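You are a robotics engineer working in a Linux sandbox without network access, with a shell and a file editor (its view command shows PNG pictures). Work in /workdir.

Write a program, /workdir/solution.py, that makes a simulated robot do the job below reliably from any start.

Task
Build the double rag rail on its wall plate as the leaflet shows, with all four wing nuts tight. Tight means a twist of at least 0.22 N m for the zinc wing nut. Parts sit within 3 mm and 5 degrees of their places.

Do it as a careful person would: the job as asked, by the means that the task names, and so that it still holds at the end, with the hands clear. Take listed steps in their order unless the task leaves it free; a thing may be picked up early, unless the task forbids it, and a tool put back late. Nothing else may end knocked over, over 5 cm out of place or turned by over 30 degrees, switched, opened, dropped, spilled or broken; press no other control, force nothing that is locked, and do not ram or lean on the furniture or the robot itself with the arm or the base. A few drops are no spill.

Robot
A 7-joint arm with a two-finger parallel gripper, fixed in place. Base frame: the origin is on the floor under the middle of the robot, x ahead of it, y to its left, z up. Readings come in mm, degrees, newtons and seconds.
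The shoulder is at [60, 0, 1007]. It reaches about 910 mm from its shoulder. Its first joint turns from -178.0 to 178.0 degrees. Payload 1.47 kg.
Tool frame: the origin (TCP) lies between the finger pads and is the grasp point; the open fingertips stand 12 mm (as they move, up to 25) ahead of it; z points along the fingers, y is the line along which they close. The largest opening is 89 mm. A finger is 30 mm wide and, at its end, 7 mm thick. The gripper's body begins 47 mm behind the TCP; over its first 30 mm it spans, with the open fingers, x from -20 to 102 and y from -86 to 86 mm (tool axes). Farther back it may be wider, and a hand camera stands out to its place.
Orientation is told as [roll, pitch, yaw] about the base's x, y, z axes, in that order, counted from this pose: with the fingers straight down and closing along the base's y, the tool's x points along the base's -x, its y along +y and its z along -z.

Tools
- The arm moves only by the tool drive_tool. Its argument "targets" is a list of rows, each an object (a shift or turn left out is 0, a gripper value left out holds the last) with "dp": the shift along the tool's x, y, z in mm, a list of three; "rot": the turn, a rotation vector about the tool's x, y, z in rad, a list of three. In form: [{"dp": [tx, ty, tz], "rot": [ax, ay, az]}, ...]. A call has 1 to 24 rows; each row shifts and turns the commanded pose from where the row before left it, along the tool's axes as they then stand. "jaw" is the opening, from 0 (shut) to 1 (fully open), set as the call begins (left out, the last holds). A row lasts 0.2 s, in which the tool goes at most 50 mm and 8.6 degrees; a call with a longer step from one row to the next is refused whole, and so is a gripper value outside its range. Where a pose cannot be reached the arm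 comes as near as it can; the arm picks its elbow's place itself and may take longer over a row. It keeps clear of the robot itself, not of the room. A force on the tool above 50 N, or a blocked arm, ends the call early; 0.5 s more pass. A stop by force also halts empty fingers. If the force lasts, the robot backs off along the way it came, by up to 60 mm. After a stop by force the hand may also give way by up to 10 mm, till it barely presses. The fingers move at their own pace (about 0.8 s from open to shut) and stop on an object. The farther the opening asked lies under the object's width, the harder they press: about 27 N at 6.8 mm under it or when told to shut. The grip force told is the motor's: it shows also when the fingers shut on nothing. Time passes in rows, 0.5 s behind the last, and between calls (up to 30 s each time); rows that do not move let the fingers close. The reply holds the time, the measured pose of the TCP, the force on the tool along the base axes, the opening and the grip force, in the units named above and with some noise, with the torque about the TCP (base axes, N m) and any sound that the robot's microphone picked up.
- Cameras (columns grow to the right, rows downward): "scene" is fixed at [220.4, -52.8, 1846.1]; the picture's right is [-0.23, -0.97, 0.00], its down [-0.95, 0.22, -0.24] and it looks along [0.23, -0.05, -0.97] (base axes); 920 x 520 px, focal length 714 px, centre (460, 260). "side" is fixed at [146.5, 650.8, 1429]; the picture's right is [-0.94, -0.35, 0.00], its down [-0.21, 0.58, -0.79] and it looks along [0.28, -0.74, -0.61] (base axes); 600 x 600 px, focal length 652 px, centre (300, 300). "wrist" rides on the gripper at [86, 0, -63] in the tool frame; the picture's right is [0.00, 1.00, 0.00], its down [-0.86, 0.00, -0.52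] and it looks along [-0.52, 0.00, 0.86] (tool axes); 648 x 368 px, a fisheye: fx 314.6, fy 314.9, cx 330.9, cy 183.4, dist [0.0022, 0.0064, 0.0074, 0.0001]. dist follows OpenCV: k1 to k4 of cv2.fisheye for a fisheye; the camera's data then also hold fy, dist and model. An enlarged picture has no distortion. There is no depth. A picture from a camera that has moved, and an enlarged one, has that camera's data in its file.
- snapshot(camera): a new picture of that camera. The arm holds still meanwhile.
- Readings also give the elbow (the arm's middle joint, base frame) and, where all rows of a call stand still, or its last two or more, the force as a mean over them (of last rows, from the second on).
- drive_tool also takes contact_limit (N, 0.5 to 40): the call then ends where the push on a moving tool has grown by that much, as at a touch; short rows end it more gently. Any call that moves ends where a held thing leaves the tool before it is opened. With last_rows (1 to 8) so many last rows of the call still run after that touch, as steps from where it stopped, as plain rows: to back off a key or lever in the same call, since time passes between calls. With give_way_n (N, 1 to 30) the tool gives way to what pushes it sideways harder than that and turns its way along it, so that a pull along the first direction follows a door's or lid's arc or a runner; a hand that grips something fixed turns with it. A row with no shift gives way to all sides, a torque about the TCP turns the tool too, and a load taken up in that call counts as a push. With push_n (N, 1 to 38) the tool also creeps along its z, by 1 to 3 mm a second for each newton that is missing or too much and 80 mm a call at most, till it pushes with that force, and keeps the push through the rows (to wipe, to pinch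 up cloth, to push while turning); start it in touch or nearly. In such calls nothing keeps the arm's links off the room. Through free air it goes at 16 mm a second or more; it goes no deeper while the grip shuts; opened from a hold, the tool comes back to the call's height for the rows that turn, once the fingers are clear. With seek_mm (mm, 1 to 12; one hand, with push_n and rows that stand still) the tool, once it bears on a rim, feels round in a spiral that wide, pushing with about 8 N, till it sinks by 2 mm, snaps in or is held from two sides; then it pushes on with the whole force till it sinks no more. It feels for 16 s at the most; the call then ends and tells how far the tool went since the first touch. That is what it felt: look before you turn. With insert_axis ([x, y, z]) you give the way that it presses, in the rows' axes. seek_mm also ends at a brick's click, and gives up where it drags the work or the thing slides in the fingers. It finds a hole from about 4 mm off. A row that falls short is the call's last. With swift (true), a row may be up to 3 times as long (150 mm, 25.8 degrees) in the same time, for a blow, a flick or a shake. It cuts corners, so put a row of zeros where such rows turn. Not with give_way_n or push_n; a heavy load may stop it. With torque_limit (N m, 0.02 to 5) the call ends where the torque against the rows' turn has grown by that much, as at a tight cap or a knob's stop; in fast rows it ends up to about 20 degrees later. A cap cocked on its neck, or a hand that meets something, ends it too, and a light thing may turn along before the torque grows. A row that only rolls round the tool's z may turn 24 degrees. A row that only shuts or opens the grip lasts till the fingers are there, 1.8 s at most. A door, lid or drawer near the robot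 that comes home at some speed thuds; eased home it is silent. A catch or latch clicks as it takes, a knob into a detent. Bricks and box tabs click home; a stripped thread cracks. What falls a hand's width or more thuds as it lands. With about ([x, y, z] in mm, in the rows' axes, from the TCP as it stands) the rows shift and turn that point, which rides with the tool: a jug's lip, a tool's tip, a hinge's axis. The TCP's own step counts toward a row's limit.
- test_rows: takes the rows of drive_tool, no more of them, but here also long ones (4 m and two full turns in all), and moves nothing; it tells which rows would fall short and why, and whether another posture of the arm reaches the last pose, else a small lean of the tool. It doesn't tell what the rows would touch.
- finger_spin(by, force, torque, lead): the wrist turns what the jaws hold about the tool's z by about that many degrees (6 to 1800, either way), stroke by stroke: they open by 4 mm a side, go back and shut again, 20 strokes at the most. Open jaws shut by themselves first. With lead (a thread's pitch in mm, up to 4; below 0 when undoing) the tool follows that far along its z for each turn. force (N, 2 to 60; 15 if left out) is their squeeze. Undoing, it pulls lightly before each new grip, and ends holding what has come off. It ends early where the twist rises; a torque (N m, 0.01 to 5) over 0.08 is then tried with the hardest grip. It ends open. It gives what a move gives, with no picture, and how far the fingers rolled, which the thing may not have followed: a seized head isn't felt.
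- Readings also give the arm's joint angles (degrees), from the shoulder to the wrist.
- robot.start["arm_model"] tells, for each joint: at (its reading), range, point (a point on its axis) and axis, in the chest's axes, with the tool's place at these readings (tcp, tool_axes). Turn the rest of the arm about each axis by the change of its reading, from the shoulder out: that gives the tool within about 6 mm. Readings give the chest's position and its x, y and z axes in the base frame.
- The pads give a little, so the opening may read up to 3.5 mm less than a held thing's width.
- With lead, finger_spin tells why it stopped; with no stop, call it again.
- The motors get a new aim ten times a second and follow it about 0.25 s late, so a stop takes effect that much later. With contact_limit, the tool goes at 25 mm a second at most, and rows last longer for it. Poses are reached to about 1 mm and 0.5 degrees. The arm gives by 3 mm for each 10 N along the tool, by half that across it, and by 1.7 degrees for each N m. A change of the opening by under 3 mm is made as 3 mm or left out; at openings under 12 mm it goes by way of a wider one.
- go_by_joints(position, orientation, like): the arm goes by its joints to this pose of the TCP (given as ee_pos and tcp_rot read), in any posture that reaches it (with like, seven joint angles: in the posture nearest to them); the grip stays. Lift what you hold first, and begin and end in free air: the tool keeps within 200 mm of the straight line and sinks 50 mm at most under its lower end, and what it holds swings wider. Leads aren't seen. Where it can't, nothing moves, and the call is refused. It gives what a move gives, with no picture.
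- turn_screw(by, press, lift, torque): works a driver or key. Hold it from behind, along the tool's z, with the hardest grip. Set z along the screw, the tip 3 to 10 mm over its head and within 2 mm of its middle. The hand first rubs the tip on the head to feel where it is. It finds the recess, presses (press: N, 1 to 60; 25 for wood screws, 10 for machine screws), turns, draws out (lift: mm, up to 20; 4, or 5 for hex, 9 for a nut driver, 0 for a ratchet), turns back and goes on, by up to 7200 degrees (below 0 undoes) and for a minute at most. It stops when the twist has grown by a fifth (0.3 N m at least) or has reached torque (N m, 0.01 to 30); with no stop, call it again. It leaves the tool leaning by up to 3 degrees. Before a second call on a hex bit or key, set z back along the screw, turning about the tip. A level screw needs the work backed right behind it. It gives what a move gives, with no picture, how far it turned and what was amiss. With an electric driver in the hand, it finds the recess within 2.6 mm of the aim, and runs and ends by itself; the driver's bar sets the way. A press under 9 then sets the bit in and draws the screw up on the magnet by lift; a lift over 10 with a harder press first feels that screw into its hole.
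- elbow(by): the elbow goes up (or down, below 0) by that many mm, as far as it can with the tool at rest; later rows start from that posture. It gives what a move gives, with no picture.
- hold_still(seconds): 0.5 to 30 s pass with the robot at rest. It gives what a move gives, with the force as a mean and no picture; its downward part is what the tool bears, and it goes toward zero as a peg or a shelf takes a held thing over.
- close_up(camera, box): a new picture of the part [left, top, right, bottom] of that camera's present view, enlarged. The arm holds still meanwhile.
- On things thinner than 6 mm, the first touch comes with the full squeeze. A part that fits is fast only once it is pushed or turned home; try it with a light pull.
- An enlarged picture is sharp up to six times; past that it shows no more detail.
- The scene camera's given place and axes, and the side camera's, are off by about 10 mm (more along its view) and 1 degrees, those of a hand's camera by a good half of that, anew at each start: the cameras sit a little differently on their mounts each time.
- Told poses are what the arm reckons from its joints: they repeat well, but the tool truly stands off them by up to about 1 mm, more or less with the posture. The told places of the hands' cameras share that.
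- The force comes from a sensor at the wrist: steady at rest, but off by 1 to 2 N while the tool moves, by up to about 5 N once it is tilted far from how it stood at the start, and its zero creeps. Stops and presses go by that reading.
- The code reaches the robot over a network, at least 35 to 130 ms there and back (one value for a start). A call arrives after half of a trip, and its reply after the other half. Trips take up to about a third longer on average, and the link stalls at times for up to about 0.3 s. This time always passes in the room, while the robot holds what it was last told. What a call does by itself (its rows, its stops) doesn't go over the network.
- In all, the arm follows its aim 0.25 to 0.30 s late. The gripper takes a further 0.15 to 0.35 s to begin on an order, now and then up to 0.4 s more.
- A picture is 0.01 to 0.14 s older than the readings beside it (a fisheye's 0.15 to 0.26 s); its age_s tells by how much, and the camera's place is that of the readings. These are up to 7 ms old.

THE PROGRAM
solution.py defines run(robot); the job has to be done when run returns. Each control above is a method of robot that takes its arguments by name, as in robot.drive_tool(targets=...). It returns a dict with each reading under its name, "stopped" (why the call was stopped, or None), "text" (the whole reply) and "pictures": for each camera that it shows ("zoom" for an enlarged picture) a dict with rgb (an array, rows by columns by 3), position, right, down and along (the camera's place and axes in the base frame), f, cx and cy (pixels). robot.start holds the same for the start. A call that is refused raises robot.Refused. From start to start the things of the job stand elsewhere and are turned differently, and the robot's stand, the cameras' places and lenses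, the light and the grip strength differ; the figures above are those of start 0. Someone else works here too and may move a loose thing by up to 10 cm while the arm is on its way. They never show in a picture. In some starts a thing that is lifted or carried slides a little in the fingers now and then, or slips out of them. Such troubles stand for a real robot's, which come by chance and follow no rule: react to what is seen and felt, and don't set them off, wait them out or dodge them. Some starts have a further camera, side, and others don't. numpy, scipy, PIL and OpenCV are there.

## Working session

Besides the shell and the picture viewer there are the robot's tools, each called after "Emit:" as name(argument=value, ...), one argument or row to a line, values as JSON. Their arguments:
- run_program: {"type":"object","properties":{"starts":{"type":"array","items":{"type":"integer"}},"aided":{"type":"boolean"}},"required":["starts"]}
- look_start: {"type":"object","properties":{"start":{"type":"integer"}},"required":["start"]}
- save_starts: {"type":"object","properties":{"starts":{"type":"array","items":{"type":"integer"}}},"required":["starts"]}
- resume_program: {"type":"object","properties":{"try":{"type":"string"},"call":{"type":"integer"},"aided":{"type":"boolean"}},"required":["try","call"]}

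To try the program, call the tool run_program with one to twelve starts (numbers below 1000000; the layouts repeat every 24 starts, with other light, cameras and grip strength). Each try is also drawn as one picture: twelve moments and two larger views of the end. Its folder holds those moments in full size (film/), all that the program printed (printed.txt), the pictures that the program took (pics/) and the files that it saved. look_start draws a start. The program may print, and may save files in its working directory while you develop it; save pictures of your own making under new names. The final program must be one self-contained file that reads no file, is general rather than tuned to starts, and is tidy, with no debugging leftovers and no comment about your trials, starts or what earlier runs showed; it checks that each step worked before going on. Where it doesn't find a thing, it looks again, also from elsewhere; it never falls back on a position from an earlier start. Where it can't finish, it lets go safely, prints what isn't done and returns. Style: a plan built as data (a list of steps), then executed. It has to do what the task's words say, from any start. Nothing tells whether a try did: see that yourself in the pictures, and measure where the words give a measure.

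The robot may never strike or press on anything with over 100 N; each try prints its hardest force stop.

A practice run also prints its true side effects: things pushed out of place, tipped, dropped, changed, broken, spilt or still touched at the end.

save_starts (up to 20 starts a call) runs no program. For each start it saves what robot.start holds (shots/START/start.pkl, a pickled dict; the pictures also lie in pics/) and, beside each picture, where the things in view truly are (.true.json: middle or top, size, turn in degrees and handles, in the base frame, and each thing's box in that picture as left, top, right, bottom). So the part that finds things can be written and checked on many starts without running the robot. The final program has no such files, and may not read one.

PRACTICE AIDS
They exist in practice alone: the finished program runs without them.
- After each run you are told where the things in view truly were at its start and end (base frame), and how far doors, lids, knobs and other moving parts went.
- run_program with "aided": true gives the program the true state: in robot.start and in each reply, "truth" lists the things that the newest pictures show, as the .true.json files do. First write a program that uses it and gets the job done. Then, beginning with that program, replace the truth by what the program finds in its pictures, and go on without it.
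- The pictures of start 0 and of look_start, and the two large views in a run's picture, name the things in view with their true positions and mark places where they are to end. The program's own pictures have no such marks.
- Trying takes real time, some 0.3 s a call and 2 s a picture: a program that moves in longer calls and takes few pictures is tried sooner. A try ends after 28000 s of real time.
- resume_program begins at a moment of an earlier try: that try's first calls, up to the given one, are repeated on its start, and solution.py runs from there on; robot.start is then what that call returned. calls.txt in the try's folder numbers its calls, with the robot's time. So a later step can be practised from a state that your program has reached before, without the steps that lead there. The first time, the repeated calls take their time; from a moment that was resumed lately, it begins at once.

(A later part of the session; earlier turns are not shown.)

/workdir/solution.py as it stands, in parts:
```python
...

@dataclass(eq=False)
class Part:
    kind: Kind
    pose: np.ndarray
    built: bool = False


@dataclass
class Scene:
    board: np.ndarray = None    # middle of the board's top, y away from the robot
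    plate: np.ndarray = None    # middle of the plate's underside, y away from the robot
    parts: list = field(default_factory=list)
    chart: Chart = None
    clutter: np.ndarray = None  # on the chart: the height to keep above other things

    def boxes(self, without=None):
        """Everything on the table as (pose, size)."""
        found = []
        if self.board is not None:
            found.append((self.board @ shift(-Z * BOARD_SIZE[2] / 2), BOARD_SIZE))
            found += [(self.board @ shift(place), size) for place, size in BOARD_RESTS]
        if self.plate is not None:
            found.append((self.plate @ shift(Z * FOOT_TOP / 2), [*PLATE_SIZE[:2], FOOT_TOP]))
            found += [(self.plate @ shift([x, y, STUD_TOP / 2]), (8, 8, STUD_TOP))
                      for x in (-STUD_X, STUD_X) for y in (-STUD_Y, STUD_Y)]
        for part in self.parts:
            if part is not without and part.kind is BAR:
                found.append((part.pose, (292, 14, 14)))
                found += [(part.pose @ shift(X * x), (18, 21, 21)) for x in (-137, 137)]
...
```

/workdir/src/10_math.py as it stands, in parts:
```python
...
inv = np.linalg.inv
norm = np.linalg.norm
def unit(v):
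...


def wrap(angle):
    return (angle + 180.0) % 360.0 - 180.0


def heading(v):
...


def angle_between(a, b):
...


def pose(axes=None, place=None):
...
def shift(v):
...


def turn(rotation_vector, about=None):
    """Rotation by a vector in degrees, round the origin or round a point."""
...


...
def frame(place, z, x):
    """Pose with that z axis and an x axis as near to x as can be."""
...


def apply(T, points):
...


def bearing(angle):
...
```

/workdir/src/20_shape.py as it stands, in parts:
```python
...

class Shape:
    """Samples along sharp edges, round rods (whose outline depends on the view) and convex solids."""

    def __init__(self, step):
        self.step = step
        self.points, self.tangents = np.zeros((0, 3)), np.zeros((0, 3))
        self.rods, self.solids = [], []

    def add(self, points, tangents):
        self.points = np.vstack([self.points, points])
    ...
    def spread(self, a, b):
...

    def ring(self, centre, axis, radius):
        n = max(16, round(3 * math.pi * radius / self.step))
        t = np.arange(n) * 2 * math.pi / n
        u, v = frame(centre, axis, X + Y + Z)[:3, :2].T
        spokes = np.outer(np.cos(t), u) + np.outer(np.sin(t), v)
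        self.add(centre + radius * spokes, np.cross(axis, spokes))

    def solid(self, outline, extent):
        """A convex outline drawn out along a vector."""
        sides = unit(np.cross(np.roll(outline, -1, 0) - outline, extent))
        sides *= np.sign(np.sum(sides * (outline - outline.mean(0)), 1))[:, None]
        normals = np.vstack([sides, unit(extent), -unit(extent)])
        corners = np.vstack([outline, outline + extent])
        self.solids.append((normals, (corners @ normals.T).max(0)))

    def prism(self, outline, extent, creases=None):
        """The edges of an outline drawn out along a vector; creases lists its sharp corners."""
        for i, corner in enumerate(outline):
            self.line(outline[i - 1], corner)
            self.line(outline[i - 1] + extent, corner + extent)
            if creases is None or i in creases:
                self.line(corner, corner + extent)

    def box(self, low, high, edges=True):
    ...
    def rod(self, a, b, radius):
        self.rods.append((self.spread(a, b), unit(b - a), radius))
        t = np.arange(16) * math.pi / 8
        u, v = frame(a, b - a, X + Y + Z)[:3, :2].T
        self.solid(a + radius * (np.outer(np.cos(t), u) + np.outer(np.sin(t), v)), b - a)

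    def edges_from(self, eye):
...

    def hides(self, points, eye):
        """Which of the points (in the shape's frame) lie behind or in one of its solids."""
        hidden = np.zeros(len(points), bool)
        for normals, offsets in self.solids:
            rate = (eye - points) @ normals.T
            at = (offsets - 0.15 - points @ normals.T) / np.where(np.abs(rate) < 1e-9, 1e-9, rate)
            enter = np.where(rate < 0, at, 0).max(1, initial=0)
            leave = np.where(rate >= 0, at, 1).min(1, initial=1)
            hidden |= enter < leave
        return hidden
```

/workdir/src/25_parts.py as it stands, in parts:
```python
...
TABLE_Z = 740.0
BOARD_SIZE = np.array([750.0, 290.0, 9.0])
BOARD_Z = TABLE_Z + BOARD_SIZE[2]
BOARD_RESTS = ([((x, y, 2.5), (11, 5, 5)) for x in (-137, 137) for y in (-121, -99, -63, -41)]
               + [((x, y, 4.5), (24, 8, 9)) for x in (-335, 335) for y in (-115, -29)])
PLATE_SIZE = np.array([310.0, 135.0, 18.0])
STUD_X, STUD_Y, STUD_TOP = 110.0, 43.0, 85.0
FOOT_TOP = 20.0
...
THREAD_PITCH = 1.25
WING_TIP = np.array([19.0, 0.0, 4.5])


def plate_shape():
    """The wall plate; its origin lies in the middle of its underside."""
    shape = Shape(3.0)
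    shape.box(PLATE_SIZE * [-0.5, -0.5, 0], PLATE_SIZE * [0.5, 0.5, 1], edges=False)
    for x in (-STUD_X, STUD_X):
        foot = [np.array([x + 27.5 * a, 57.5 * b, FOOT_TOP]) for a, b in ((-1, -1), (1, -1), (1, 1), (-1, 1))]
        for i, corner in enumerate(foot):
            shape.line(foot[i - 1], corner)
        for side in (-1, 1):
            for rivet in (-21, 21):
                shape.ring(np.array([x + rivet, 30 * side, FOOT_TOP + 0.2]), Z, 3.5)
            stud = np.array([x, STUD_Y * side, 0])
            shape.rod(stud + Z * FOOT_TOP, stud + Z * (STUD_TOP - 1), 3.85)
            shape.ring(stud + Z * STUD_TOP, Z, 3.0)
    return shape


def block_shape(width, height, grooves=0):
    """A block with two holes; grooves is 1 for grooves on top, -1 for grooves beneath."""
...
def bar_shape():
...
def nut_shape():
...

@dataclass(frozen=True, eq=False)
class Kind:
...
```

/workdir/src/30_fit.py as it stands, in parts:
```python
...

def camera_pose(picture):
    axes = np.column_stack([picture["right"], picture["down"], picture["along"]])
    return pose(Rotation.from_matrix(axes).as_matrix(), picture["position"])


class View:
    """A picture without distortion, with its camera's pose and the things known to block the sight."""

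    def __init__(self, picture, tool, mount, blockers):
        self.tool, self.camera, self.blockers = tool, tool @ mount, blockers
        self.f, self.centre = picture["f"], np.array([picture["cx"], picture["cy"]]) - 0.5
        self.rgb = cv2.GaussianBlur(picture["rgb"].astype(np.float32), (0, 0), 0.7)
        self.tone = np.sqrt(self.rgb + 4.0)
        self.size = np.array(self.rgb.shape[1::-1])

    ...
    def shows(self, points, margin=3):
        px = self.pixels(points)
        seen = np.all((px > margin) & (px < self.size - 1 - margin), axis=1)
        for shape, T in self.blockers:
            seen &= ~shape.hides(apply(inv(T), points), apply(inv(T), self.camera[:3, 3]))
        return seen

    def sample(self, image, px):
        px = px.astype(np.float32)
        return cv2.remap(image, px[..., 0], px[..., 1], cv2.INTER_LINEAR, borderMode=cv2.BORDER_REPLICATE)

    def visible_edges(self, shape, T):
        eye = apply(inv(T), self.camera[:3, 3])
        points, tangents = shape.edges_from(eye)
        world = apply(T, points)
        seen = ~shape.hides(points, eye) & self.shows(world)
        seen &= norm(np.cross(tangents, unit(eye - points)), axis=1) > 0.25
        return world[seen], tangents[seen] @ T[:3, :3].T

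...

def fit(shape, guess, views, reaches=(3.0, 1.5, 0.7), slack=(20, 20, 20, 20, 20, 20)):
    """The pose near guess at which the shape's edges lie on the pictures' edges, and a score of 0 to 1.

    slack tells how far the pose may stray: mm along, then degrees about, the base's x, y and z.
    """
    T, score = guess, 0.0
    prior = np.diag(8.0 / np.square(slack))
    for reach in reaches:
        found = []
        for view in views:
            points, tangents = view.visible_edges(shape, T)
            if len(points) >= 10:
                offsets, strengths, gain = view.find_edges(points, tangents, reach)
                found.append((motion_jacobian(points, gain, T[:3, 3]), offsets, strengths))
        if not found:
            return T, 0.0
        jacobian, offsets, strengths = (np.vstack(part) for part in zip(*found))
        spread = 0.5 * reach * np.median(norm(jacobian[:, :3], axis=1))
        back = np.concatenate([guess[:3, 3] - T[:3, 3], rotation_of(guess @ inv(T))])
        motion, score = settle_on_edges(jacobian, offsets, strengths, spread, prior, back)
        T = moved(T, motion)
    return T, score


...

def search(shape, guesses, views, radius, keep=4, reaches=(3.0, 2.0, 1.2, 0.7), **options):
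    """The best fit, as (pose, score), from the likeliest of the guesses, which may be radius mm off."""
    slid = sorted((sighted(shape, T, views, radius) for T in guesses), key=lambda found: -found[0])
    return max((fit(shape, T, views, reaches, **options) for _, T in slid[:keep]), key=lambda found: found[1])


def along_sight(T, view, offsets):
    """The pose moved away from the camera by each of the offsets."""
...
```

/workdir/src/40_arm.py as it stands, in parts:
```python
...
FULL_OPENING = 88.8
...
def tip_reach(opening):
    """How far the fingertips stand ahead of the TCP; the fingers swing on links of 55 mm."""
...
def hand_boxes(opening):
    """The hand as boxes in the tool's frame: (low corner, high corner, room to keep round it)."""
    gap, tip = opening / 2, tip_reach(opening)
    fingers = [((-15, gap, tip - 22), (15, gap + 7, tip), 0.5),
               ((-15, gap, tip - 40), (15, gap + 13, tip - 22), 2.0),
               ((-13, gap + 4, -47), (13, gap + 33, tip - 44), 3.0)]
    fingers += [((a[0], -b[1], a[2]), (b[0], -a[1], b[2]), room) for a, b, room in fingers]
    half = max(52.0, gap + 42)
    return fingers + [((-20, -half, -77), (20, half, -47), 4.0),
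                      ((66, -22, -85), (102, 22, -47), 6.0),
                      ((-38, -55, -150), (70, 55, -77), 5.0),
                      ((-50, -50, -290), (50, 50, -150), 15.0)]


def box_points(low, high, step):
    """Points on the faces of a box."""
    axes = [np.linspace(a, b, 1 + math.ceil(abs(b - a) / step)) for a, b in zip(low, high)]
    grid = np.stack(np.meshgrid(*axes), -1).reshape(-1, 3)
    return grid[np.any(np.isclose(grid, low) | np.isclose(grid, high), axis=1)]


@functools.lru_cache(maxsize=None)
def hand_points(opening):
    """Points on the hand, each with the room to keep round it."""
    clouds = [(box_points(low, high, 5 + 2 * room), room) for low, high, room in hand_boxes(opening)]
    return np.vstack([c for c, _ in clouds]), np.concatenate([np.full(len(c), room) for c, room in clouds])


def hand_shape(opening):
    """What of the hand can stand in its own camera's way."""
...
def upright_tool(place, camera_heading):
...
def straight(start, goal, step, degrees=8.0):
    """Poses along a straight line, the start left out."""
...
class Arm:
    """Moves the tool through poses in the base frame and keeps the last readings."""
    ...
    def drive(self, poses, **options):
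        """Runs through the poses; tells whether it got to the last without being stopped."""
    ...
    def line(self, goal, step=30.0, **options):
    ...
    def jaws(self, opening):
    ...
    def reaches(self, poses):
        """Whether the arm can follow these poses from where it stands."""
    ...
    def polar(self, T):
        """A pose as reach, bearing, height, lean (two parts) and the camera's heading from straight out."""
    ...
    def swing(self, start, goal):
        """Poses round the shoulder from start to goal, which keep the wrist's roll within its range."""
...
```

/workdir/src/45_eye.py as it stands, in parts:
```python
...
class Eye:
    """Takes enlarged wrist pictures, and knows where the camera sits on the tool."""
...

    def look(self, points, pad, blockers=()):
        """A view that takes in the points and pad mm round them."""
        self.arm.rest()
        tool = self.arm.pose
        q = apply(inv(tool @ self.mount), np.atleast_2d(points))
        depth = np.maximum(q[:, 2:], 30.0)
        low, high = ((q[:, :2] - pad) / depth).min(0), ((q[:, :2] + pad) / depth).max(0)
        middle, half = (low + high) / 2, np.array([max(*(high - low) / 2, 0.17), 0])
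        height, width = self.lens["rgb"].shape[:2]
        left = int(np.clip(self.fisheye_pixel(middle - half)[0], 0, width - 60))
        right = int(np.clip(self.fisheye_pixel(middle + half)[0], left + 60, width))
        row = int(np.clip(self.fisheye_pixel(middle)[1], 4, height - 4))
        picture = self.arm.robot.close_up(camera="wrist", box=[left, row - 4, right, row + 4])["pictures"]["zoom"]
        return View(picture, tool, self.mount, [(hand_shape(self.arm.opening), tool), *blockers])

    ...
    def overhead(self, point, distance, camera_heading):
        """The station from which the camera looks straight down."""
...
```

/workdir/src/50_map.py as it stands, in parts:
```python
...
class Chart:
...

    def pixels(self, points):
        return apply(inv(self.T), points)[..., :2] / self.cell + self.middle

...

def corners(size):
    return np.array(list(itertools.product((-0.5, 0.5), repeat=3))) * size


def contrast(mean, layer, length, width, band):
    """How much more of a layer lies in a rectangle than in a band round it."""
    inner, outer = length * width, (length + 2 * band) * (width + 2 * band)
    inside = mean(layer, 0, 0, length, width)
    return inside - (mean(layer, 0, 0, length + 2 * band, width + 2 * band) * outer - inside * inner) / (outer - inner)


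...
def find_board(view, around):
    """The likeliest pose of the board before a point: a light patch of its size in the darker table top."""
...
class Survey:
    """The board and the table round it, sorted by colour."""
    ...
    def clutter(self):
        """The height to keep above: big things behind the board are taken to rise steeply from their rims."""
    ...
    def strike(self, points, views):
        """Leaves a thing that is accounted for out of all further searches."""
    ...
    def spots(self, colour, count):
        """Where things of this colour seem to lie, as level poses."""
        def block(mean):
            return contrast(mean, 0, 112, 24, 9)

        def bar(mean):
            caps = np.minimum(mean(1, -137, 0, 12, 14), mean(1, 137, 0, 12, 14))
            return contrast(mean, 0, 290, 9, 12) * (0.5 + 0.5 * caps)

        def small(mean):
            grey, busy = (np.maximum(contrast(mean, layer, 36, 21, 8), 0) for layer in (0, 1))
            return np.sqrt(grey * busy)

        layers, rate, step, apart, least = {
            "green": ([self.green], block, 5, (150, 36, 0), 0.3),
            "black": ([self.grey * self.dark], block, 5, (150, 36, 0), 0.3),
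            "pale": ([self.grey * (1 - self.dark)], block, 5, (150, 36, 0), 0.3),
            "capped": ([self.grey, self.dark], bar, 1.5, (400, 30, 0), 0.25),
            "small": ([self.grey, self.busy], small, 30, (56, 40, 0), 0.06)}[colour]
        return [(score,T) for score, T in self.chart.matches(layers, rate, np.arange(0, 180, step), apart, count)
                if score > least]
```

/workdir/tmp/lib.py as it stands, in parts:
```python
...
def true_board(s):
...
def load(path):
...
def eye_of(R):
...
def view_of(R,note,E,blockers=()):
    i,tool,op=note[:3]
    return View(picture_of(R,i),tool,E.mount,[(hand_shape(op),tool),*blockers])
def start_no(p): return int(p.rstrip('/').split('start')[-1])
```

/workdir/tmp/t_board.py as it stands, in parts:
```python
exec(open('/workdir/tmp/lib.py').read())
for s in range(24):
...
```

```bash
cd /workdir; python3 - <<'EOF'
s=open('src/50_map.py').read()
s=s.replace("        return [(score,T) for score, T in self.chart","        return [T for score, T in self.chart")
s=s.replace('small, 30, (56, 40, 0), 0.06)','small, 30, (56, 40, 0), 0.12)')
open('src/50_map.py','w').write(s)

s=open('src/20_shape.py').read()
s=s.replace('''        corners = np.vstack([outline, outline + extent])
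        self.solids.append((normals, (corners @ normals.T).max(0)))
''','''        self.solids.append(Solid(np.vstack([outline, outline + extent]), normals))
''')
i=s.index("    def hides(self")
s=s[:i].rstrip()+'''

    def solids_at(self, T):
        return [Solid(apply(T, solid.corners), solid.normals @ T[:3, :3].T) for solid in self.solids]


def hidden(points, solids, eye):
    """Which of the points lie in one of the solids, or behind it as seen from the eye."""
    result = np.zeros(len(points), bool)
    for solid in solids:
        rate = (eye - points) @ solid.normals.T
        at = (solid.offsets - 0.15 - points @ solid.normals.T) / np.where(np.abs(rate) < 1e-9, 1e-9, rate)
        result |= np.where(rate < 0, at, 0).max(1, initial=0) < np.where(rate >= 0, at, 1).min(1, initial=1)
    return result


def corners(size):
    return np.array(list(itertools.product((-0.5, 0.5), repeat=3))) * size


def box_points(low, high, step):
    """Points on the faces of a box."""
    axes = [np.linspace(a, b, 1 + math.ceil(abs(b - a) / step)) for a, b in zip(low, high)]
    grid = np.stack(np.meshgrid(*axes), -1).reshape(-1, 3)
    return grid[np.any(np.isclose(grid, low) | np.isclose(grid, high), axis=1)]


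'''
s=s.replace('''class Shape:
''','''class Solid:
    """A convex body."""

    def __init__(self, corners, normals):
        self.corners, self.normals, self.offsets = corners, normals, (corners @ normals.T).max(0)


class Shape:
''')
s=s.replace('''        self.rods.append((self.spread(a, b), unit(b - a), radius))
        t = np.arange(16) * math.pi / 8
        u, v = frame(a, b - a, X + Y + Z)[:3, :2].T
        self.solid(a + radius * (np.outer(np.cos(t), u) + np.outer(np.sin(t), v)), b - a)
''','''        self.rods.append((self.spread(a, b), unit(b - a), radius))
        self.solid(a + radius * spokes(b - a, 16), b - a)
''')
s=s.replace('''        n = max(16, round(3 * math.pi * radius / self.step))
        t = np.arange(n) * 2 * math.pi / n
        u, v = frame(centre, axis, X + Y + Z)[:3, :2].T
        spokes = np.outer(np.cos(t), u) + np.outer(np.sin(t), v)
        self.add(centre + radius * spokes, np.cross(axis, spokes))
''','''        out = spokes(axis, max(16, round(3 * math.pi * radius / self.step)))
        self.add(centre + radius * out, np.cross(axis, out))
''')
s=s.replace('''class Solid:''','''def spokes(axis, count):
    t = np.arange(count) * 2 * math.pi / count
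    u, v = frame(None, axis, X + Y + Z)[:3, :2].T
    return np.outer(np.cos(t), u) + np.outer(np.sin(t), v)


class Solid:''')
s=s.replace('''    def solids_at(''','''    def skin(self):
        """Points on the edges and on the rods."""
        return np.vstack([self.points] + [spine + radius * spoke for spine, axis, radius in self.rods
                                          for spoke in spokes(axis, 24)])

    def solids_at(''')
open('src/20_shape.py','w').write(s)

s=open('src/50_map.py').read()
a=s.index("def corners(size)"); b=s.index("def contrast(")
s=s[:a]+s[b:]
open('src/50_map.py','w').write(s)

s=open('src/40_arm.py').read()
a=s.index("def box_points("); b=s.index("@functools.lru_cache")
s=s[:a]+s[b:]
s=s.replace("5 + 2 * room","4 + 1.5 * room").replace("(15, gap + 7, tip), 0.5)","(15, gap + 7, tip), 1.0)")
open('src/40_arm.py','w').write(s)

s=open('src/30_fit.py').read()
a=s.index("    def __init__(self, picture"); b=s.index("    def pixels(")
s=s[:a]+'''    def __init__(self, picture, tool, mount, solids):
        self.tool, self.camera = tool, tool @ mount
        self.f, self.centre = picture["f"], np.array([picture["cx"], picture["cy"]]) - 0.5
        self.rgb = cv2.GaussianBlur(picture["rgb"].astype(np.float32), (0, 0), 0.7)
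        self.tone = np.sqrt(self.rgb + 4.0)
        self.size = np.array(self.rgb.shape[1::-1])
        self.solids = [solid for solid in solids if self.takes_in(solid.corners)]

    def takes_in(self, points):
        px = self.pixels(points)
        return np.all(px.max(0) > 0) and np.all(px.min(0) < self.size)

'''+s[b:]
a=s.index("        seen = np.all((px > margin)"); b=s.index("    def sample(")
s=s[:a]+'''        inside = np.all((px > margin) & (px < self.size - 1 - margin), axis=1)
        inside[inside] = ~hidden(points[inside], self.solids, self.camera[:3, 3])
        return inside

'''+s[b:]
s=s.replace("seen = ~shape.hides(points, eye) & self.shows(world)","seen = ~hidden(points, shape.solids, eye) & self.shows(world)")
s=s.replace("with its camera's pose and the things known to block the sight","with its camera's pose and the solids known to block the sight")
open('src/30_fit.py','w').write(s)

s=open('src/45_eye.py').read()
s=s.replace("def look(self, points, pad, blockers=()):","def look(self, points, pad, solids=()):")
s=s.replace("[(hand_shape(self.arm.opening), tool), *blockers]","[*hand_shape(self.arm.opening).solids_at(tool), *solids]")
open('src/45_eye.py','w').write(s)

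s=open('tmp/lib.py').read()
s=s.replace("[(hand_shape(op),tool),*blockers]","[*hand_shape(op).solids_at(tool),*blockers]")
open('tmp/lib.py','w').write(s)

s=open('src/25_parts.py').read()
a=s.index("@dataclass(frozen=True, eq=False)")
s=s[:a]+'''@dataclass(eq=False)
class Kind:
    name: str
    shape: Shape
    size: tuple
    colour: str
    level: float            # height of its middle over the plate's underside, once built in
    bite: float             # how far the fingertips should reach down the faces that they hold
    two_sided: bool = False  # may be built in either face up

    @functools.cached_property
    def skin(self):
        """Points on its surface."""
        return self.shape.skin() if self.shape.rods else box_points(*corners(self.size)[[0, -1]], 3.0)


BOARD = board_shape()
PLATE = plate_shape()
SPACER = Kind("spacer block", block_shape(26, 20), (112, 26, 20), "pale", 30.0, 13.0, True)
SADDLE = Kind("lower saddle", block_shape(26, 15, 1), (112, 26, 15), "black", 47.5, 11.5)
BAR = Kind("rail bar", bar_shape(), (292, 22, 22), "capped", 55.0, 9.0, True)
CLAMP = Kind("upper clamp", block_shape(26, 15, -1), (112, 26, 15), "green", 62.5, 9.0)
STRAP = Kind("steel strap", block_shape(25.5, 4), (112, 26, 4), "pale", 72.0, 7.0, True)
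NUT = Kind("wing nut", nut_shape(), (38, 16, 20), "small", 84.0, 7.0)
KIT = {CLAMP: 2, BAR: 2, SADDLE: 2, SPACER: 2, STRAP: 2, NUT: 4}


'''
s=s.replace('''def plate_shape():''','''def board_shape():
    """The board; its origin lies in the middle of its top."""
    shape = Shape(8.0)
    low, high = BOARD_SIZE * [-0.5, -0.5, -1], BOARD_SIZE * [0.5, 0.5, 0]
    shape.box(low, high, edges=False)
    shape.loop(corners(BOARD_SIZE * [1, 1, 0])[[0, 2, 6, 4]])
    return shape


def plate_shape():''')
s=s.replace('''        foot = [np.array([x + 27.5 * a, 57.5 * b, FOOT_TOP]) for a, b in ((-1, -1), (1, -1), (1, 1), (-1, 1))]
        for i, corner in enumerate(foot):
            shape.line(foot[i - 1], corner)
''','''        shape.loop(corners((55, 115, 0))[[0, 2, 6, 4]] + [x, 0, FOOT_TOP])
''')
s=s.replace("WING_TIP = np.array([19.0, 0.0, 4.5])\n","")
open('src/25_parts.py','w').write(s)
s=open('src/20_shape.py').read()
s=s.replace('''    def ring(self''','''    def loop(self, outline):
        for i, corner in enumerate(outline):
            self.line(outline[i - 1], corner)

    def ring(self''')
s=s.replace('''        for i, corner in enumerate(outline):
            self.line(outline[i - 1], corner)
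            self.line(outline[i - 1] + extent, corner + extent)
            if creases is None or i in creases:
                self.line(corner, corner + extent)
''','''        self.loop(outline)
        self.loop(outline + extent)
        for corner in outline if creases is None else outline[list(creases)]:
            self.line(corner, corner + extent)
''')
open('src/20_shape.py','w').write(s)
EOF
cat > src/60_scene.py <<'EOF'
# ---------------------------------------------------------------------------
# What is known of the table
# ---------------------------------------------------------------------------

@dataclass(eq=False)
class Part:
    kind: Kind
    pose: np.ndarray
    built: bool = False

    @property
    def place(self):
        return self.pose[:3, 3]

    @property
    def outline(self):
        return apply(self.pose, corners(self.kind.size))

    def boxes(self):
        if self.kind is BAR:
            level = levelled(self.pose)
            return [(level, (292, 14, 14))] + [(level @ shift(X * x), (18, 20, 20)) for x in (-137, 137)]
        return [(self.pose, self.kind.size)]


@dataclass
class Scene:
    board: np.ndarray = None    # middle of the board's top, y away from the robot
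    plate: np.ndarray = None    # middle of the plate's underside, y away from the robot
    parts: list = field(default_factory=list)
    chart: Chart = None
    clutter: np.ndarray = None  # on the chart: the height to keep above other things

    def loose(self, kind):
        return [part for part in self.parts if part.kind is kind and not part.built]

    def move_plate(self, T):
        for part in self.parts:
            if part.built:
                part.pose = T @ inv(self.plate) @ part.pose
        self.plate = T

    def boxes(self, parts):
        """The board, the plate and these parts as (pose, size)."""
        found = [box for part in parts for box in part.boxes()]
        if self.board is not None:
            found.append((self.board @ shift(-Z * BOARD_SIZE[2] / 2), BOARD_SIZE))
            found += [(self.board @ shift(place), size) for place, size in BOARD_RESTS]
        if self.plate is not None:
            found.append((self.plate @ shift(Z * PLATE_SIZE[2] / 2), PLATE_SIZE))
            for x in (-STUD_X, STUD_X):
                found.append((self.plate @ shift([x, 0, FOOT_TOP / 2]), (55, 115, FOOT_TOP)))
                found += [(self.plate @ shift([x, y, STUD_TOP / 2]), (8, 8, STUD_TOP)) for y in (-STUD_Y, STUD_Y)]
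        return found

    def others(self, part):
        return [other for other in self.parts if other is not part]

    def solids(self, without=None, plate=True):
        """What may hide a thing from the camera."""
        things = [(BOARD, self.board), (PLATE, self.plate if plate else None)]
        things += [(part.kind.shape, part.pose) for part in self.others(without)]
        return [solid for shape, T in things if T is not None for solid in shape.solids_at(T)]

    def over_clutter(self, points):
        if self.clutter is None:
            return points[:, 2] - TABLE_Z
        px = np.clip(self.chart.pixels(points).round().astype(int), 0, np.array(self.chart.shape[::-1]) - 1)
        return points[:, 2] - self.clutter[px[:, 1], px[:, 0]]

    def distance(self, points, parts, far=40.0):
        """How far each point is from the table, the board, the plate or one of these parts, up to far."""
        nearest = np.minimum(self.over_clutter(points), far)
        low, high = points.min(0) - far, points.max(0) + far
        for T, size in self.boxes(parts):
            half = np.divide(size, 2)
            extent = np.abs(T[:3, :3]) @ half
            if np.all(T[:3, 3] + extent > low) and np.all(T[:3, 3] - extent < high):
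                out = np.abs((points - T[:3, 3]) @ T[:3, :3]) - half
                nearest = np.minimum(nearest, norm(np.maximum(out, 0), axis=1) + np.minimum(out.max(1), 0))
        return nearest

    def room(self, tools, opening, without=None):
        """The room that the hand has to spare at the worst of these poses."""
        points, needed = hand_points(round(opening))
        return min((self.distance(apply(T, points), self.others(without), 25.0) - needed).min() for T in tools)

    def identify(self, colour, spot, views, radius):
        """The part of this colour that the views show best near a level pose, and how well they show it."""
        found = []
        for kind in (kind for kind in KIT if kind.colour == colour):
            guesses = [spot @ attitude for attitude in attitudes(kind)]
            T, score = search(kind.shape, guesses, views, radius, 20 if kind is NUT else 8, FINE)
            afloat = abs(self.distance(apply(T, kind.skin), []).min())
            found.append((Part(kind, T), score - 0.03 * np.clip(afloat - 2.5, 0, 4)))
        return max(found, key=lambda entry: entry[1])


@functools.lru_cache(maxsize=None)
def attitudes(kind):
    """Ways in which a loose part may lie, to start fits from."""
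    if kind is NUT:
        return [turn(Z * yaw) @ turn(X * tilt) @ turn(Z * spin) for tilt in range(0, 181, 20)
                for yaw in np.linspace(0, 360, max(1, round(18 * math.sin(math.radians(tilt)))), endpoint=False)
                for spin in range(0, 180, 20)]
    if kind is BAR:
        return [turn([0, pitch, yaw]) for pitch in (0, -2, 2) for yaw in (0, -1.5, 1.5)]
    rolls = (0, -22, 22, 90) + (() if kind.two_sided else (-90, 180))
    return [turn(Y * pitch) @ turn(X * roll) for roll in rolls for pitch in (0, -9, 9)]


def levelled(T):
    """The pose rolled about its x axis till its y axis is level."""
    return frame(T[:3, 3], Z - T[2, 0] * T[:3, 0], T[:3, 0])


def flat(T):
    return shift(T[:3, 3]) @ turn(Z * heading(T[:3, 0]))


def facing_away(T):
    """A pose that is the same turned by half a turn, with its y away from the robot."""
    return T if np.dot(T[:2, 1], T[:2, 3]) > 0 else T @ turn(Z * 180)


EOF
python3 - <<'EOF'
s=open('/workdir/src/30_fit.py').read()
s=s.replace("def camera_pose(","FINE = (3.0, 2.0, 1.4, 0.9, 0.6)    # how far (mm) a fit looks for edges, round by round\n\n\ndef camera_pose(")
s=s.replace("reaches=(3.0, 1.5, 0.7)","reaches=FINE").replace("reaches=(3.0, 2.0, 1.2, 0.7)","reaches=FINE")
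open('/workdir/src/30_fit.py','w').write(s)
EOF
cd tmp; cat > t_i.py <<'EOF'
from lib import *
out=pickle.load(open('mos.pkl','rb')); ims=[]
CO={'spacer block':'pale','steel strap':'pale','lower saddle':'black','upper clamp':'green','rail bar':'capped','zinc wing nut':'small'}
for p in sorted(glob.glob('../runs/00[78]_*')):
    s=start_no(p)
    if s not in out: continue
    R=load(p); A,E=eye_of(R); P=out[s][3]
    E.mount=out[s][2]; V=[view_of(R,n,E) for n in R['notes'] if n[3]=='survey']
    B0=[n[4] for n in R['notes'] if n[3]=='survey'][0]
    B,sb=search(BOARD,[shift([a,b,0])@B0@turn(Z*y) for y in (-3,-1.5,0,1.5,3) for a in (-12,12) for b in (-12,12)],V,0,20,(14,9,6,4,2.5,1.5),slack=(60,60,0.3,0.1,0.1,10))
    d=inv(true_board(s))@B; t0=time.time()
    print(s,'board',round(sb,2),d[:3,3].round(1),round(heading(d[:3,0]),1),end=' | ')
    S=Survey(V,B); sc=Scene(B,P)
    for x in (-STUD_X,STUD_X): S.strike(apply(P@shift([x,0,52]),corners((56,116,66))),V)
    for col,n in (('green',2),('capped',2),('black',2),('pale',4)):
        TT=[t for t in things(s%24) if CO.get(t['name'])==col]
        for T in S.spots(col,n):
            W=sorted(V,key=lambda v:norm(v.camera[:3,3]-T[:3,3]))[:2]
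            part,score=sc.identify(col,T,W,0)
            t=min(TT,key=lambda t:norm(part.place-t['centre']))
            tilt=angle_between(part.pose[:3,2],Z)
            e=norm(part.place-t['centre']); te=0 if col=='capped' else abs(tilt-t['tilt'])
            print(f"{part.kind.name[-5:]}{'' if part.kind.name==t['name'] else '!!'} {score:.2f} {e:.1f}/{te:.0f}",end=', ')
    print(round(time.time()-t0,1))
EOF
python3 t_i.py
```

```text
10 board 0.79 [-0.8  0.7 -0.5] 0.1 | clamp 0.55 16.0/8, clamp 0.60 1.5/178, l bar 0.55 1.7/0, l bar 0.52 1.4/0, addle 0.70 2.2/0, addle 0.76 1.2/1, strap 0.92 3.6/3, block 0.84 2.9/11, strap 0.88 6.1/2, block 0.89 1.4/1, 4.8
3 board 0.77 [-0.2 -0.1 -0.7] 0.1 | clamp 0.72 0.7/2, clamp 0.66 3.5/178, l bar 0.59 1.6/0, l bar 0.51 13.8/0, addle 0.76 0.5/1, addle 0.82 2.1/0, strap 0.92 6.7/3, strap 0.93 5.0/2, block 0.73 1.1/1, block 0.83 5.1/0, 4.9
24 board 0.81 [ 0.1 -0.1 -0.9] -0.0 | clamp 0.58 1.4/4, clamp 0.60 0.2/1, l bar 0.37 9.2/0, l bar 0.59 2.1/0, addle 0.71 1.2/1, addle 0.78 0.3/0, strap 0.85 0.4/1, strap 0.82 1.5/1, block 0.71 0.8/1, block 0.83 0.7/1, 5.2
25 board 0.69 [-25.8   0.2  -0.5] 0.1 | clamp 0.66 1.9/1, clamp 0.53 5.9/3, l bar 0.51 1.7/0, l bar 0.57 1.3/0, addle 0.75 1.9/0, addle 0.72 1.6/0, strap 0.84 0.7/1, block 0.77 1.8/3, strap 0.76 4.7/4, strap 0.64 292.2/99, 4.8
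26 board 0.74 [ 0.5  0.8 -0.6] 0.0 | clamp 0.49 2.0/3, clamp 0.50 5.6/15, l bar 0.41 1.4/0, l bar 0.35 1.4/0, addle 0.69 0.9/0, addle 0.60 0.8/0, strap 0.77 2.4/3, strap 0.74 1.2/0, strap!! 0.64 8.2/19, block 0.68 1.8/3, 4.6
28 board 0.74 [-0.1  0.5 -0.8] -0.0 | clamp 0.65 0.9/2, clamp 0.63 1.2/1, l bar 0.50 0.8/0, l bar 0.43 0.8/0, addle 0.63 2.8/3, addle 0.71 1.2/0, strap 0.85 1.6/1, block 0.83 1.6/1, strap 0.76 1.8/2, block 0.67 2.1/9, 4.7
30 board 0.8 [ 0.4  0.3 -1. ] 0.0 | clamp 0.63 0.3/0, clamp 0.63 2.4/168, l bar 0.40 0.2/0, l bar 0.48 1.3/0, addle 0.74 0.3/0, addle 0.79 1.0/0, strap 0.80 1.9/1, block 0.60 1.9/11, strap 0.82 1.6/1, block 0.74 0.3/1, 4.5
31 board 0.81 [ 0.3 -0.1 -0.7] 0.0 | clamp 0.68 0.8/2, clamp 0.59 1.7/1, l bar 0.44 0.8/0, l bar 0.47 0.8/0, addle 0.68 1.4/0, addle 0.80 0.3/0, strap 0.71 1.4/5, strap 0.82 1.3/0, block 0.73 1.5/8, block 0.73 1.2/1, 4.8
35 board 0.72 [-0.3  0.  -0.8] 0.1 | clamp 0.56 1.5/0, clamp 0.55 2.0/2, l bar 0.59 0.5/0, l bar 0.42 2.1/0, addle 0.76 0.8/0, addle 0.70 1.3/0, strap 0.78 2.2/1, strap 0.78 0.8/2, block 0.66 0.4/7, block 0.75 1.2/3, 5.0
39 board 0.74 [ 1.3  1.3 -0.2] -0.1 | clamp 0.61 1.9/0, clamp 0.68 1.7/2, l bar 0.32 14.2/0, l bar 0.50 1.6/0, addle 0.63 2.1/1, addle 0.69 2.0/0, strap 0.80 2.3/1, strap 0.78 1.9/3, block 0.67 1.6/0, block 0.75 2.3/1, 4.6
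42 board 0.76 [-0.6 -0.5 -0.9] 0.1 | clamp 0.49 0.6/2, clamp 0.56 1.1/2, l bar 0.39 1.4/0, l bar 0.34 2.0/0, addle 0.66 1.1/1, addle 0.69 0.7/1, strap 0.67 6.4/7, strap 0.85 1.3/2, block 0.67 1.1/6, block 0.75 1.1/2, 4.9
45 board 0.67 [-0.5  0.  -0.9] 0.1 | clamp 0.67 1.6/1, clamp 0.62 0.8/2, l bar 0.61 1.1/0, l bar 0.53 1.1/0, addle 0.74 1.2/0, addle 0.79 1.5/0, strap 0.87 1.8/0, strap 0.83 1.6/1, block 0.70 1.5/2, block 0.79 2.9/1, 4.8
```

```bash
cd /workdir; cat > src/70_work.py <<'EOF'
# ---------------------------------------------------------------------------
# Getting about
# ---------------------------------------------------------------------------

TRAVEL_Z = BOARD_Z + 103.0      # nothing of the hand or its load travels lower
LOOK_DISTANCE = 220.0


class Setback(Exception):
    """Something did not work; a new look and a new try may mend it."""


class Mover:
    def __init__(self, robot):
        self.arm = Arm(robot)
        self.eye = Eye(self.arm)
        self.scene = Scene()
        self.held = None        # the part in the hand
        self.grip = None        # its pose in the tool's frame

    def lifted(self, T):
        """The pose, raised as far as it takes to travel safely."""
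        points = np.vstack([hand_points(round(self.arm.opening))[0]]
                           + ([apply(self.grip, corners(self.held.kind.size))] if self.held else []))
        points = apply(T, points)
        return shift(Z * max(0, TRAVEL_Z - points[:, 2].min(), 15 - self.scene.over_clutter(points).min())) @ T

    def route(self, goal):
        """Up, round and down."""
        start = self.arm.aim
        high = self.lifted(start)
        marks = [start, high] + [self.lifted(T) for T in self.arm.swing(high, self.lifted(goal))] + [goal]
        legs = [straight(a, b, 45.0, 8.4) for a, b in zip(marks, marks[1:]) if not np.allclose(a, b)]
        return sum(legs, []) or [goal]

    def travel(self, goal):
        if not self.arm.drive(self.route(goal)):
            raise Setback(f"the arm did not get through: {self.arm.reply['stopped'] or 'out of reach'}")

    def can_reach(self, goal, *then):
        return self.arm.reaches(self.route(goal) + list(then))

    def travel_to_one_of(self, goals):
        for goal in itertools.islice((T for T in goals if self.arm.strain(T) < 1.2), 12):
            if self.can_reach(goal):
                return self.travel(goal)
        raise Setback("no place to look from is in reach")

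    def go_and_face(self, point, camera_heading, distance=LOOK_DISTANCE, tip=0.0):
        """Brings the camera before a point, if it can with this heading and the tool tipped so far toward it."""
        out = bearing(self.radial(point))
        options = []
        for swerve, outward, back in itertools.product((0, 20, -20, 45, -45, 90, -90, 180), (0, 15, 30, -15), (0, 40)):
            angle = camera_heading + swerve
            lean = np.cross(bearing(angle), Z) * tip + np.cross(out, Z) * outward
            T = self.eye.station(point, distance + back, angle, lean)
            high = self.lifted(T)
            cost = abs(swerve) / 60 + abs(outward) / 30 + back / 60 + 3 * self.arm.strain(high)
            options.append((cost + (high[2, 3] - T[2, 3]) / 15, high))
        self.travel_to_one_of(cheapest(options))

    def radial(self, point):
        return heading(point - self.arm.shoulder)

    def look_at(self, points, pad, part=None, plate=True):
        return self.eye.look(points, pad, self.scene.solids(part, plate))


def cheapest(options):
    """The options of (cost, option) pairs, the cheapest first."""
    return [option for _, option in sorted(options, key=lambda pair: pair[0])]


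EOF
cat > src/72_find.py <<'EOF'
# ---------------------------------------------------------------------------
# Finding the board, the plate and the parts
# ---------------------------------------------------------------------------

GOOD_FIT = 0.42


class Finder(Mover):
    def get_bearings(self):
        """Finds the board and the plate, and learns from the plate how the camera sits on the hand."""
        for angle in (10, -20, 40):
            point = self.arm.shoulder * [1, 1, 0] + bearing(angle) * 400 + Z * BOARD_Z
            self.travel_to_one_of(self.eye.overhead(point, height, angle) for height in (520, 470))
            score, board = find_board(self.eye.look(point, 700), self.arm.shoulder)
            if score > 0.55:
                break
        else:
            raise Setback("the board is not to be seen")
        board = facing_away(board)
        views = self.tiles(board)
        survey = Survey(views, board)
        self.scene.chart, self.scene.clutter = survey.chart, survey.clutter()
        self.scene.plate = self.calibrate(facing_away(survey.plate()))
        for view in views:
            view.camera = view.tool @ self.eye.mount
        guesses = [board @ shift([x, y, 0]) @ turn(Z * yaw)
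                   for x in (-27, -9, 9, 27) for y in (-12, 12) for yaw in (-2, 0, 2)]
        self.scene.board, _ = search(BOARD, guesses, views, 0, len(guesses), (14, 9, 6, 4, 2.5, 1.5),
                                     slack=(60, 60, 0.01, 0.01, 0.01, 10))
        self.take_stock(views)

    def tiles(self, board, y=10.0):
        """Views straight down on the board, from end to end."""
        views, away = [], heading(board[:3, 1])
        for x in (-345, -115, 115, 345):
            point = apply(board, [x, y, 0])
            self.travel_to_one_of(self.eye.overhead(point, height, away + swerve)
                                  for height in (450, 390) for swerve in (0, 25, -25))
            views.append(self.eye.look(point, 270))
        return views

    def calibrate(self, plate):
        side = min((-1, 1), key=lambda s: norm(apply(plate, X * s * STUD_X) - self.arm.shoulder))
        foot = shift([side * STUD_X, 0, 45])
        sightings = []
        for angle, tip in ((0, 28), (-100, 0), (-90, 28), (0, 0), (90, 28), (100, 0)):
            point = (plate @ foot)[:3, 3]
            self.go_and_face(point, heading(plate[:3, 1]) + angle, 215, tip)
            view = self.eye.look(point, 85)
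            guesses = [T @ turn(Z * yaw, foot[:3, 3]) for T in along_sight(plate, view, range(-48, 49, 6))
                       for yaw in (-2.5, 0, 2.5)]
            seen, score = search(PLATE, guesses, [view], 35, 10)
            if score > 0.55:
                sightings.append((view.tool, inv(view.camera) @ seen))
        while len(sightings) >= 4:
            plate, misses = self.eye.calibrate(sightings, apply(foot, corners((55, 100, 60))))
            if misses.max() < 0.8:
                return plate
            del sightings[misses.argmax()]
        raise Setback("the wall plate is not to be seen clearly")

    def take_stock(self, views):
        """Finds the loose parts: spots on the tiles, each then looked at closely."""
        scene = self.scene
        survey = Survey(views, scene.board)
        scene.chart, scene.clutter = survey.chart, survey.clutter()
        before = [part for part in scene.parts if not part.built]
        scene.parts = [part for part in scene.parts if part.built]
        for x in (-STUD_X, STUD_X):
            survey.strike(apply(scene.plate @ shift([x, 0, 52]), corners((56, 116, 66))), views)
        for part in scene.parts:
            survey.strike(part.outline, views)
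        for colour in dict.fromkeys(kind.colour for kind in KIT):
            wanted = sum(count for kind, count in KIT.items() if kind.colour == colour)
            for spot in survey.spots(colour, wanted + 3):
                if sum(part.kind.colour == colour for part in scene.parts) >= wanted:
                    break
                part = self.examine(colour, spot)
                if part and all(norm(part.place - other.place) > 8 for other in scene.parts):
                    scene.parts.append(part)
                    survey.strike(part.outline, views)

    def examine(self, colour, spot):
        """Looks from two sides at where a part of this colour seems to lie; returns the part, if it is one."""
        point, radial = spot[:3, 3], self.radial(spot[:3, 3])
        size = next(kind.size for kind in KIT if kind.colour == colour)
        lengthwise = radial + wrap(2 * (heading(spot[:3, 0]) - radial)) / 2
        across = lengthwise - math.copysign(75, lengthwise - radial)
        stations = {"small": ((radial - 35, LOOK_DISTANCE, 20), (radial + 45, LOOK_DISTANCE, 0)),
                    "capped": ((lengthwise, 300, 25), (across, 300, 0))
                    }.get(colour, ((lengthwise, LOOK_DISTANCE, 15), (across, LOOK_DISTANCE, 0)))
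        views = []
        for station in stations:
            self.go_and_face(point, *station)
            views.append(self.look_at(apply(spot, corners(size)), 15))
        part, score = self.scene.identify(colour, spot, views, 14)
        LOG("examine", part.kind.name, score, part.pose, views, part.kind.shape)
        return part if score > GOOD_FIT else None

    def sight_plate(self, point, pad=75.0):
        """Measures the plate afresh from where the hand is; tells whether it was seen."""
        view = self.look_at(point, pad, self.held, plate=False)
        if self.held:
            view.solids += self.held.kind.shape.solids_at(view.tool @ self.grip)
        slack = (10, 10, 0.5, 0.15, 0.15, 3)
        T, score = max(fit(PLATE, self.scene.plate, [view], FINE[1:], slack),
                       search(PLATE, [self.scene.plate], [view], 12, slack=slack), key=lambda found: found[1])
        LOG("plate", "", score, T, [view], PLATE, self.scene.plate)
        if score > 0.5:
            self.scene.move_plate(T)
        return score > 0.5


EOF
cat > src/75_grasp.py <<'EOF'
# ---------------------------------------------------------------------------
# Choosing a grasp
# ---------------------------------------------------------------------------

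@dataclass
class Hold:
    """A way to take a part, but for how deep the fingers go and how wide they open."""
    axes: np.ndarray        # of the tool
    centre: np.ndarray      # a point in the middle plane of the pads
    closing: np.ndarray     # the normal of the faces that the pads meet
    square: bool = True     # whether the pads meet them flat


@dataclass
class Grasp:
    tool: np.ndarray
    opening: float
    width: float
    square: bool


def square_to(closing, down):
    """The tool's axes for closing along one vector and pointing as near along another as can be."""
    down = unit(down - closing * np.dot(down, closing))
    return pose(np.column_stack([np.cross(closing, down), closing, down]))


def long_holds(part):
    """Holds across a block or a bar, with their costs."""
    if part.kind is BAR:
        closing, slides = levelled(part.pose)[:3, 1], (0, -20, 20, -45, 45)
        rolls = {0: 0, -10: 0.1, 10: 0.1, -20: 0.3, 20: 0.3}
    else:
        closing, slides = min(part.pose[:3, 1:3].T, key=lambda axis: abs(axis[2])), (0, -14, 14, -28, 28, -42, 42)
        rolls = {0: 0, -9: 2.0, 9: 2.0, -17: 2.6, 17: 2.6, -25: 3.4, 25: 3.4}
    along = part.pose[:3, 0]
    down = np.cross(along, closing) * -np.sign(np.cross(along, closing)[2])
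    for side, pitch, roll, slide in itertools.product((1, -1), (0, -10, 10, -20, 20, -30, 30), rolls, slides):
        axes = square_to(side * closing, down) @ turn(Y * pitch) @ turn(X * roll)
        yield (abs(pitch) / 25 + rolls[roll] + abs(slide) / 50,
               Hold(axes, part.place + along * slide, closing, part.kind is BAR or not roll))


def nut_holds(part):
    """An upright nut is taken by its hub, any other by its wing tips with the camera on the wings' side."""
    wings, faces, axis = part.pose[:3, :3].T
    upright = axis[2] > 0.9
    for side, pitch in itertools.product((1, -1), (0, -10, 10, -20, 20, -30, 30)):
        if upright:
            axes = square_to(side * faces, -axis) @ turn(Y * pitch)
            yield abs(pitch) / 5, Hold(axes, part.place, faces, not pitch)
        elif abs(wings[2]) < 0.6:
            for swivel, (inset, cost) in itertools.product((0, -12, 12), ((8, 0), (0, 0.8))):
                axes = square_to(side * wings, -Z) @ turn(Y * pitch) @ turn(Z * swivel)
                to_stand = angle_between(-axes[:3, 2], axis)
                wrong_side = np.dot(axes[:3, 0], axis) < 0
                yield (abs(to_stand - 75) / 40 + abs(swivel) / 12 + cost + 3 * wrong_side,
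                       Hold(axes, part.place + axis * 4.5 + axes[:3, 0] * inset, wings, False))
    out = np.cross(unit(part.place * [1, 1, 0]), Z)
    for angle, lean, slide in itertools.product(range(0, 360, 15), (0, 12, 24, -12), (0, -9, 9)):
        axes = turn(out * lean) @ upright_tool(None, angle)
        askew = min(angle_between(axes[:3, 1], sign * line) for sign in (1, -1) for line in (wings, faces, axis))
        yield (4 + askew / 15 + abs(lean) / 20 + abs(slide) / 15,
               Hold(axes, part.place + axes[:3, 0] * slide, axes[:3, 1], False))


def fit_fingers(scene, part, hold):
    """The best grasp of this hold for which the hand has room, and what it falls short of the ideal."""
    skin = (apply(part.pose, part.kind.skin) - hold.centre) @ hold.axes[:3, :3]
    column = skin[np.abs(skin[:, 0]) < 16]
    out = column @ (hold.closing @ hold.axes[:3, :3])
    rim = max(column[side * out > (side * out).max() - 0.35, 2].min() for side in (1, -1))
    for bite in np.arange(part.kind.bite, 3.4, -1.25):
        between = column[column[:, 2] < rim + bite, 1]
        middle, width = (between.max() + between.min()) / 2, np.ptp(between)
        tool = shift(hold.centre) @ hold.axes @ shift([0, middle, rim + bite - tip_reach(width)])
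        if scene.room([tool], width, part) < 0:
            continue
        for spare in (6.0, 4.0, 2.5):
            way = [tool @ shift(-Z * back) for back in (0, 8, 20, 40, HOVER)]
            if scene.room(way, width + 2 * spare, part) >= 0:
                shortfall = 1.5 * (1 - bite / part.kind.bite) ** 2 * 4 + (6 - spare) / 8
                return shortfall, Grasp(tool, width + 2 * spare, width, hold.square)
    return None


HOVER = 55.0    # from how far the fingers come in


def grasps(scene, arm, part, count=10):
    """The best grasps for a part, by cost."""
    holds = [(cost + 2.5 * strain ** 2 + 0.1 * abs(arm.polar(T)[5]) / 90, hold)
             for cost, hold in (nut_holds if part.kind is NUT else long_holds)(part)
             for T in [shift(hold.centre) @ hold.axes @ shift(-Z * 20)]
             for strain in [arm.strain(T)] if strain < 1.15]
    found = []
    for cost, hold in sorted(holds, key=lambda pair: pair[0]):
        if sum(total <= cost for total, _ in found) >= count:
            break
        fitted = fit_fingers(scene, part, hold)
        if fitted:
            found.append((cost + fitted[0], fitted[1]))
    return cheapest(found)


EOF
cat > src/77_handle.py <<'EOF'
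# ---------------------------------------------------------------------------
# Taking parts up and setting them down
# ---------------------------------------------------------------------------

class Handler(Finder):
    def lower(self, goal, slow=6.0, limit=7.0):
        """Moves straight to a pose, the last slow mm gently; returns how far short of it a touch ended that."""
        way = goal[:3, 3] - self.arm.aim[:3, 3]
        poses = straight(self.arm.aim, goal, 1.0)
        if norm(way) > slow + 2:
            near = shift(-unit(way) * slow) @ goal
            poses = straight(self.arm.aim, near, 3.5) + straight(near, goal, 1.0)
        if self.arm.drive(poses, contact_limit=limit):
            return 0.0
        return max(float(np.dot(goal[:3, 3] - self.arm.pose[:3, 3], unit(way))), 0.01)

    def back_off(self, distance):
        self.arm.line(self.arm.aim @ shift(-Z * distance), 10.0)

    def take(self, part):
        """Takes a part up; tells whether the pads lie square on it."""
        arm = self.arm
        for grasp in grasps(self.scene, arm, part)[:25]:
            if self.can_reach(grasp.tool @ shift(-Z * HOVER), grasp.tool):
                break
        else:
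            raise Setback(f"there is no way to take the {part.kind.name}")
        grip = inv(grasp.tool) @ part.pose
        LOG("grasp", f"open {grasp.opening:.0f} width {grasp.width:.0f} square {grasp.square} polar {arm.polar(grasp.tool).round()}", 0, grip)
        arm.drive(straight(arm.aim, self.lifted(arm.aim), 30.0), jaw=grasp.opening / FULL_OPENING)
        self.travel(grasp.tool @ shift(-Z * HOVER))
        view = self.look_at(np.clip(part.outline, part.place - 65, part.place + 65), 8, part)
        slack = (2, 2, 1, 1.5, 1.5, 2) if part.kind is not BAR else (1, 1, 1, 0.3, 0.3, 0.5)
        T, score = fit(part.kind.shape, part.pose, [view], FINE[1:], slack)
        LOG("hover", part.kind.name, score, T, [view], part.kind.shape, part.pose)
        if score < 0.8 * GOOD_FIT:
            raise Setback(f"the {part.kind.name} is not where it was")
        if part.kind is not BAR:
            part.pose = T
        tool = shift(T[:3, 3] - apply(grasp.tool, grip[:3, 3])) @ grasp.tool
        if self.lower(tool) > 1.5:
            self.back_off(HOVER)
            raise Setback(f"the fingers met something beside the {part.kind.name}")
        arm.jaws(0)
        LOG("shut", f"width {arm.opening} force {arm.reply['grip_force']} {arm.reply['contact_force']}", 0, inv(arm.pose) @ part.pose)
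        if not 0.55 * grasp.width - 3.5 < arm.opening < grasp.width + 4:
            arm.jaws(grasp.opening)
            self.back_off(HOVER)
            raise Setback(f"the fingers missed the {part.kind.name}")
        self.held, self.grip = part, inv(arm.pose) @ part.pose
        self.scene.parts.remove(part)
        arm.line(shift(Z * 12) @ arm.aim, 3.0)
        self.travel(self.lifted(arm.aim))
        return grasp.square

    def sight_held(self):
        """Measures how the part sits in the hand."""
        kind = self.held.kind
        self.arm.rest()
        if self.arm.opening < 2.5:
            name, self.held = kind.name, None
            raise Setback(f"the {name} slipped out of the fingers")
        expected = self.arm.pose @ self.grip
        view = self.eye.look(apply(expected, corners(np.minimum(kind.size, 112))), 6)
        rolls = [expected @ turn(axis * angle) for axis in (X, Y) for angle in (-14, -7, 7, 14)]
        slack = (8, 8, 8, 10, 10, 10) if kind is not BAR else (1, 1, 3, 3, 3, 3)
        T, score = fit(kind.shape, expected, [view], FINE[1:], slack)
        other, better = search(kind.shape, [expected] + rolls, [view], 8, 9, slack=slack)
        if better > score + 0.03:
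            T, score = other, better
        LOG("held", kind.name, score, inv(view.tool) @ T, [view], kind.shape, self.grip, T)
        if score > 0.8 * GOOD_FIT:
            self.grip = inv(view.tool) @ T
        return score > 0.8 * GOOD_FIT

    def let_go(self, spare=5.0, built=False):
        """Opens the fingers and draws them back; the part is noted where it is."""
        part, self.held = self.held, None
        part.pose, part.built = self.arm.pose @ self.grip, built
        self.scene.parts.append(part)
        self.arm.jaws(self.arm.opening + 2 + 2 * spare)
        self.back_off(30)
        return part

    def berths(self, attitudes):
        """Free places on the board for the held part in one of these attitudes (with costs), as poses of the tool."""
        scene, kind = self.scene, self.held.kind
        options = []
        for cost, attitude in attitudes:
            rest = -apply(attitude, kind.skin)[:, 2].min()
            for x, y in itertools.product(range(-330, 331, 30), range(-105, 106, 30)):
                place = apply(scene.board, [x, y, rest])
                reach = norm((place - self.arm.shoulder)[:2])
                for yaw in range(0, 360, 30):
                    T = shift(place) @ turn(Z * (self.radial(place) + yaw)) @ attitude
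                    options.append((cost + abs(reach - 460) / 200, T))
        return options


EOF
python3 - <<'EOF'
s=open('/workdir/src/25_parts.py').read()
s=s.replace('''    shape.loop(corners(BOARD_SIZE * [1, 1, 0])[[0, 2, 6, 4]])
''','''    top = corners(BOARD_SIZE * [1, 1, 0])
    for a, b in ((0, 4), (2, 6), (0, 2), (2, 0), (4, 6), (6, 4)):    # the short ends count twice
        shape.line(top[a], top[b])
''')
open('/workdir/src/25_parts.py','w').write(s)
EOF
```

```text
(no output)
```

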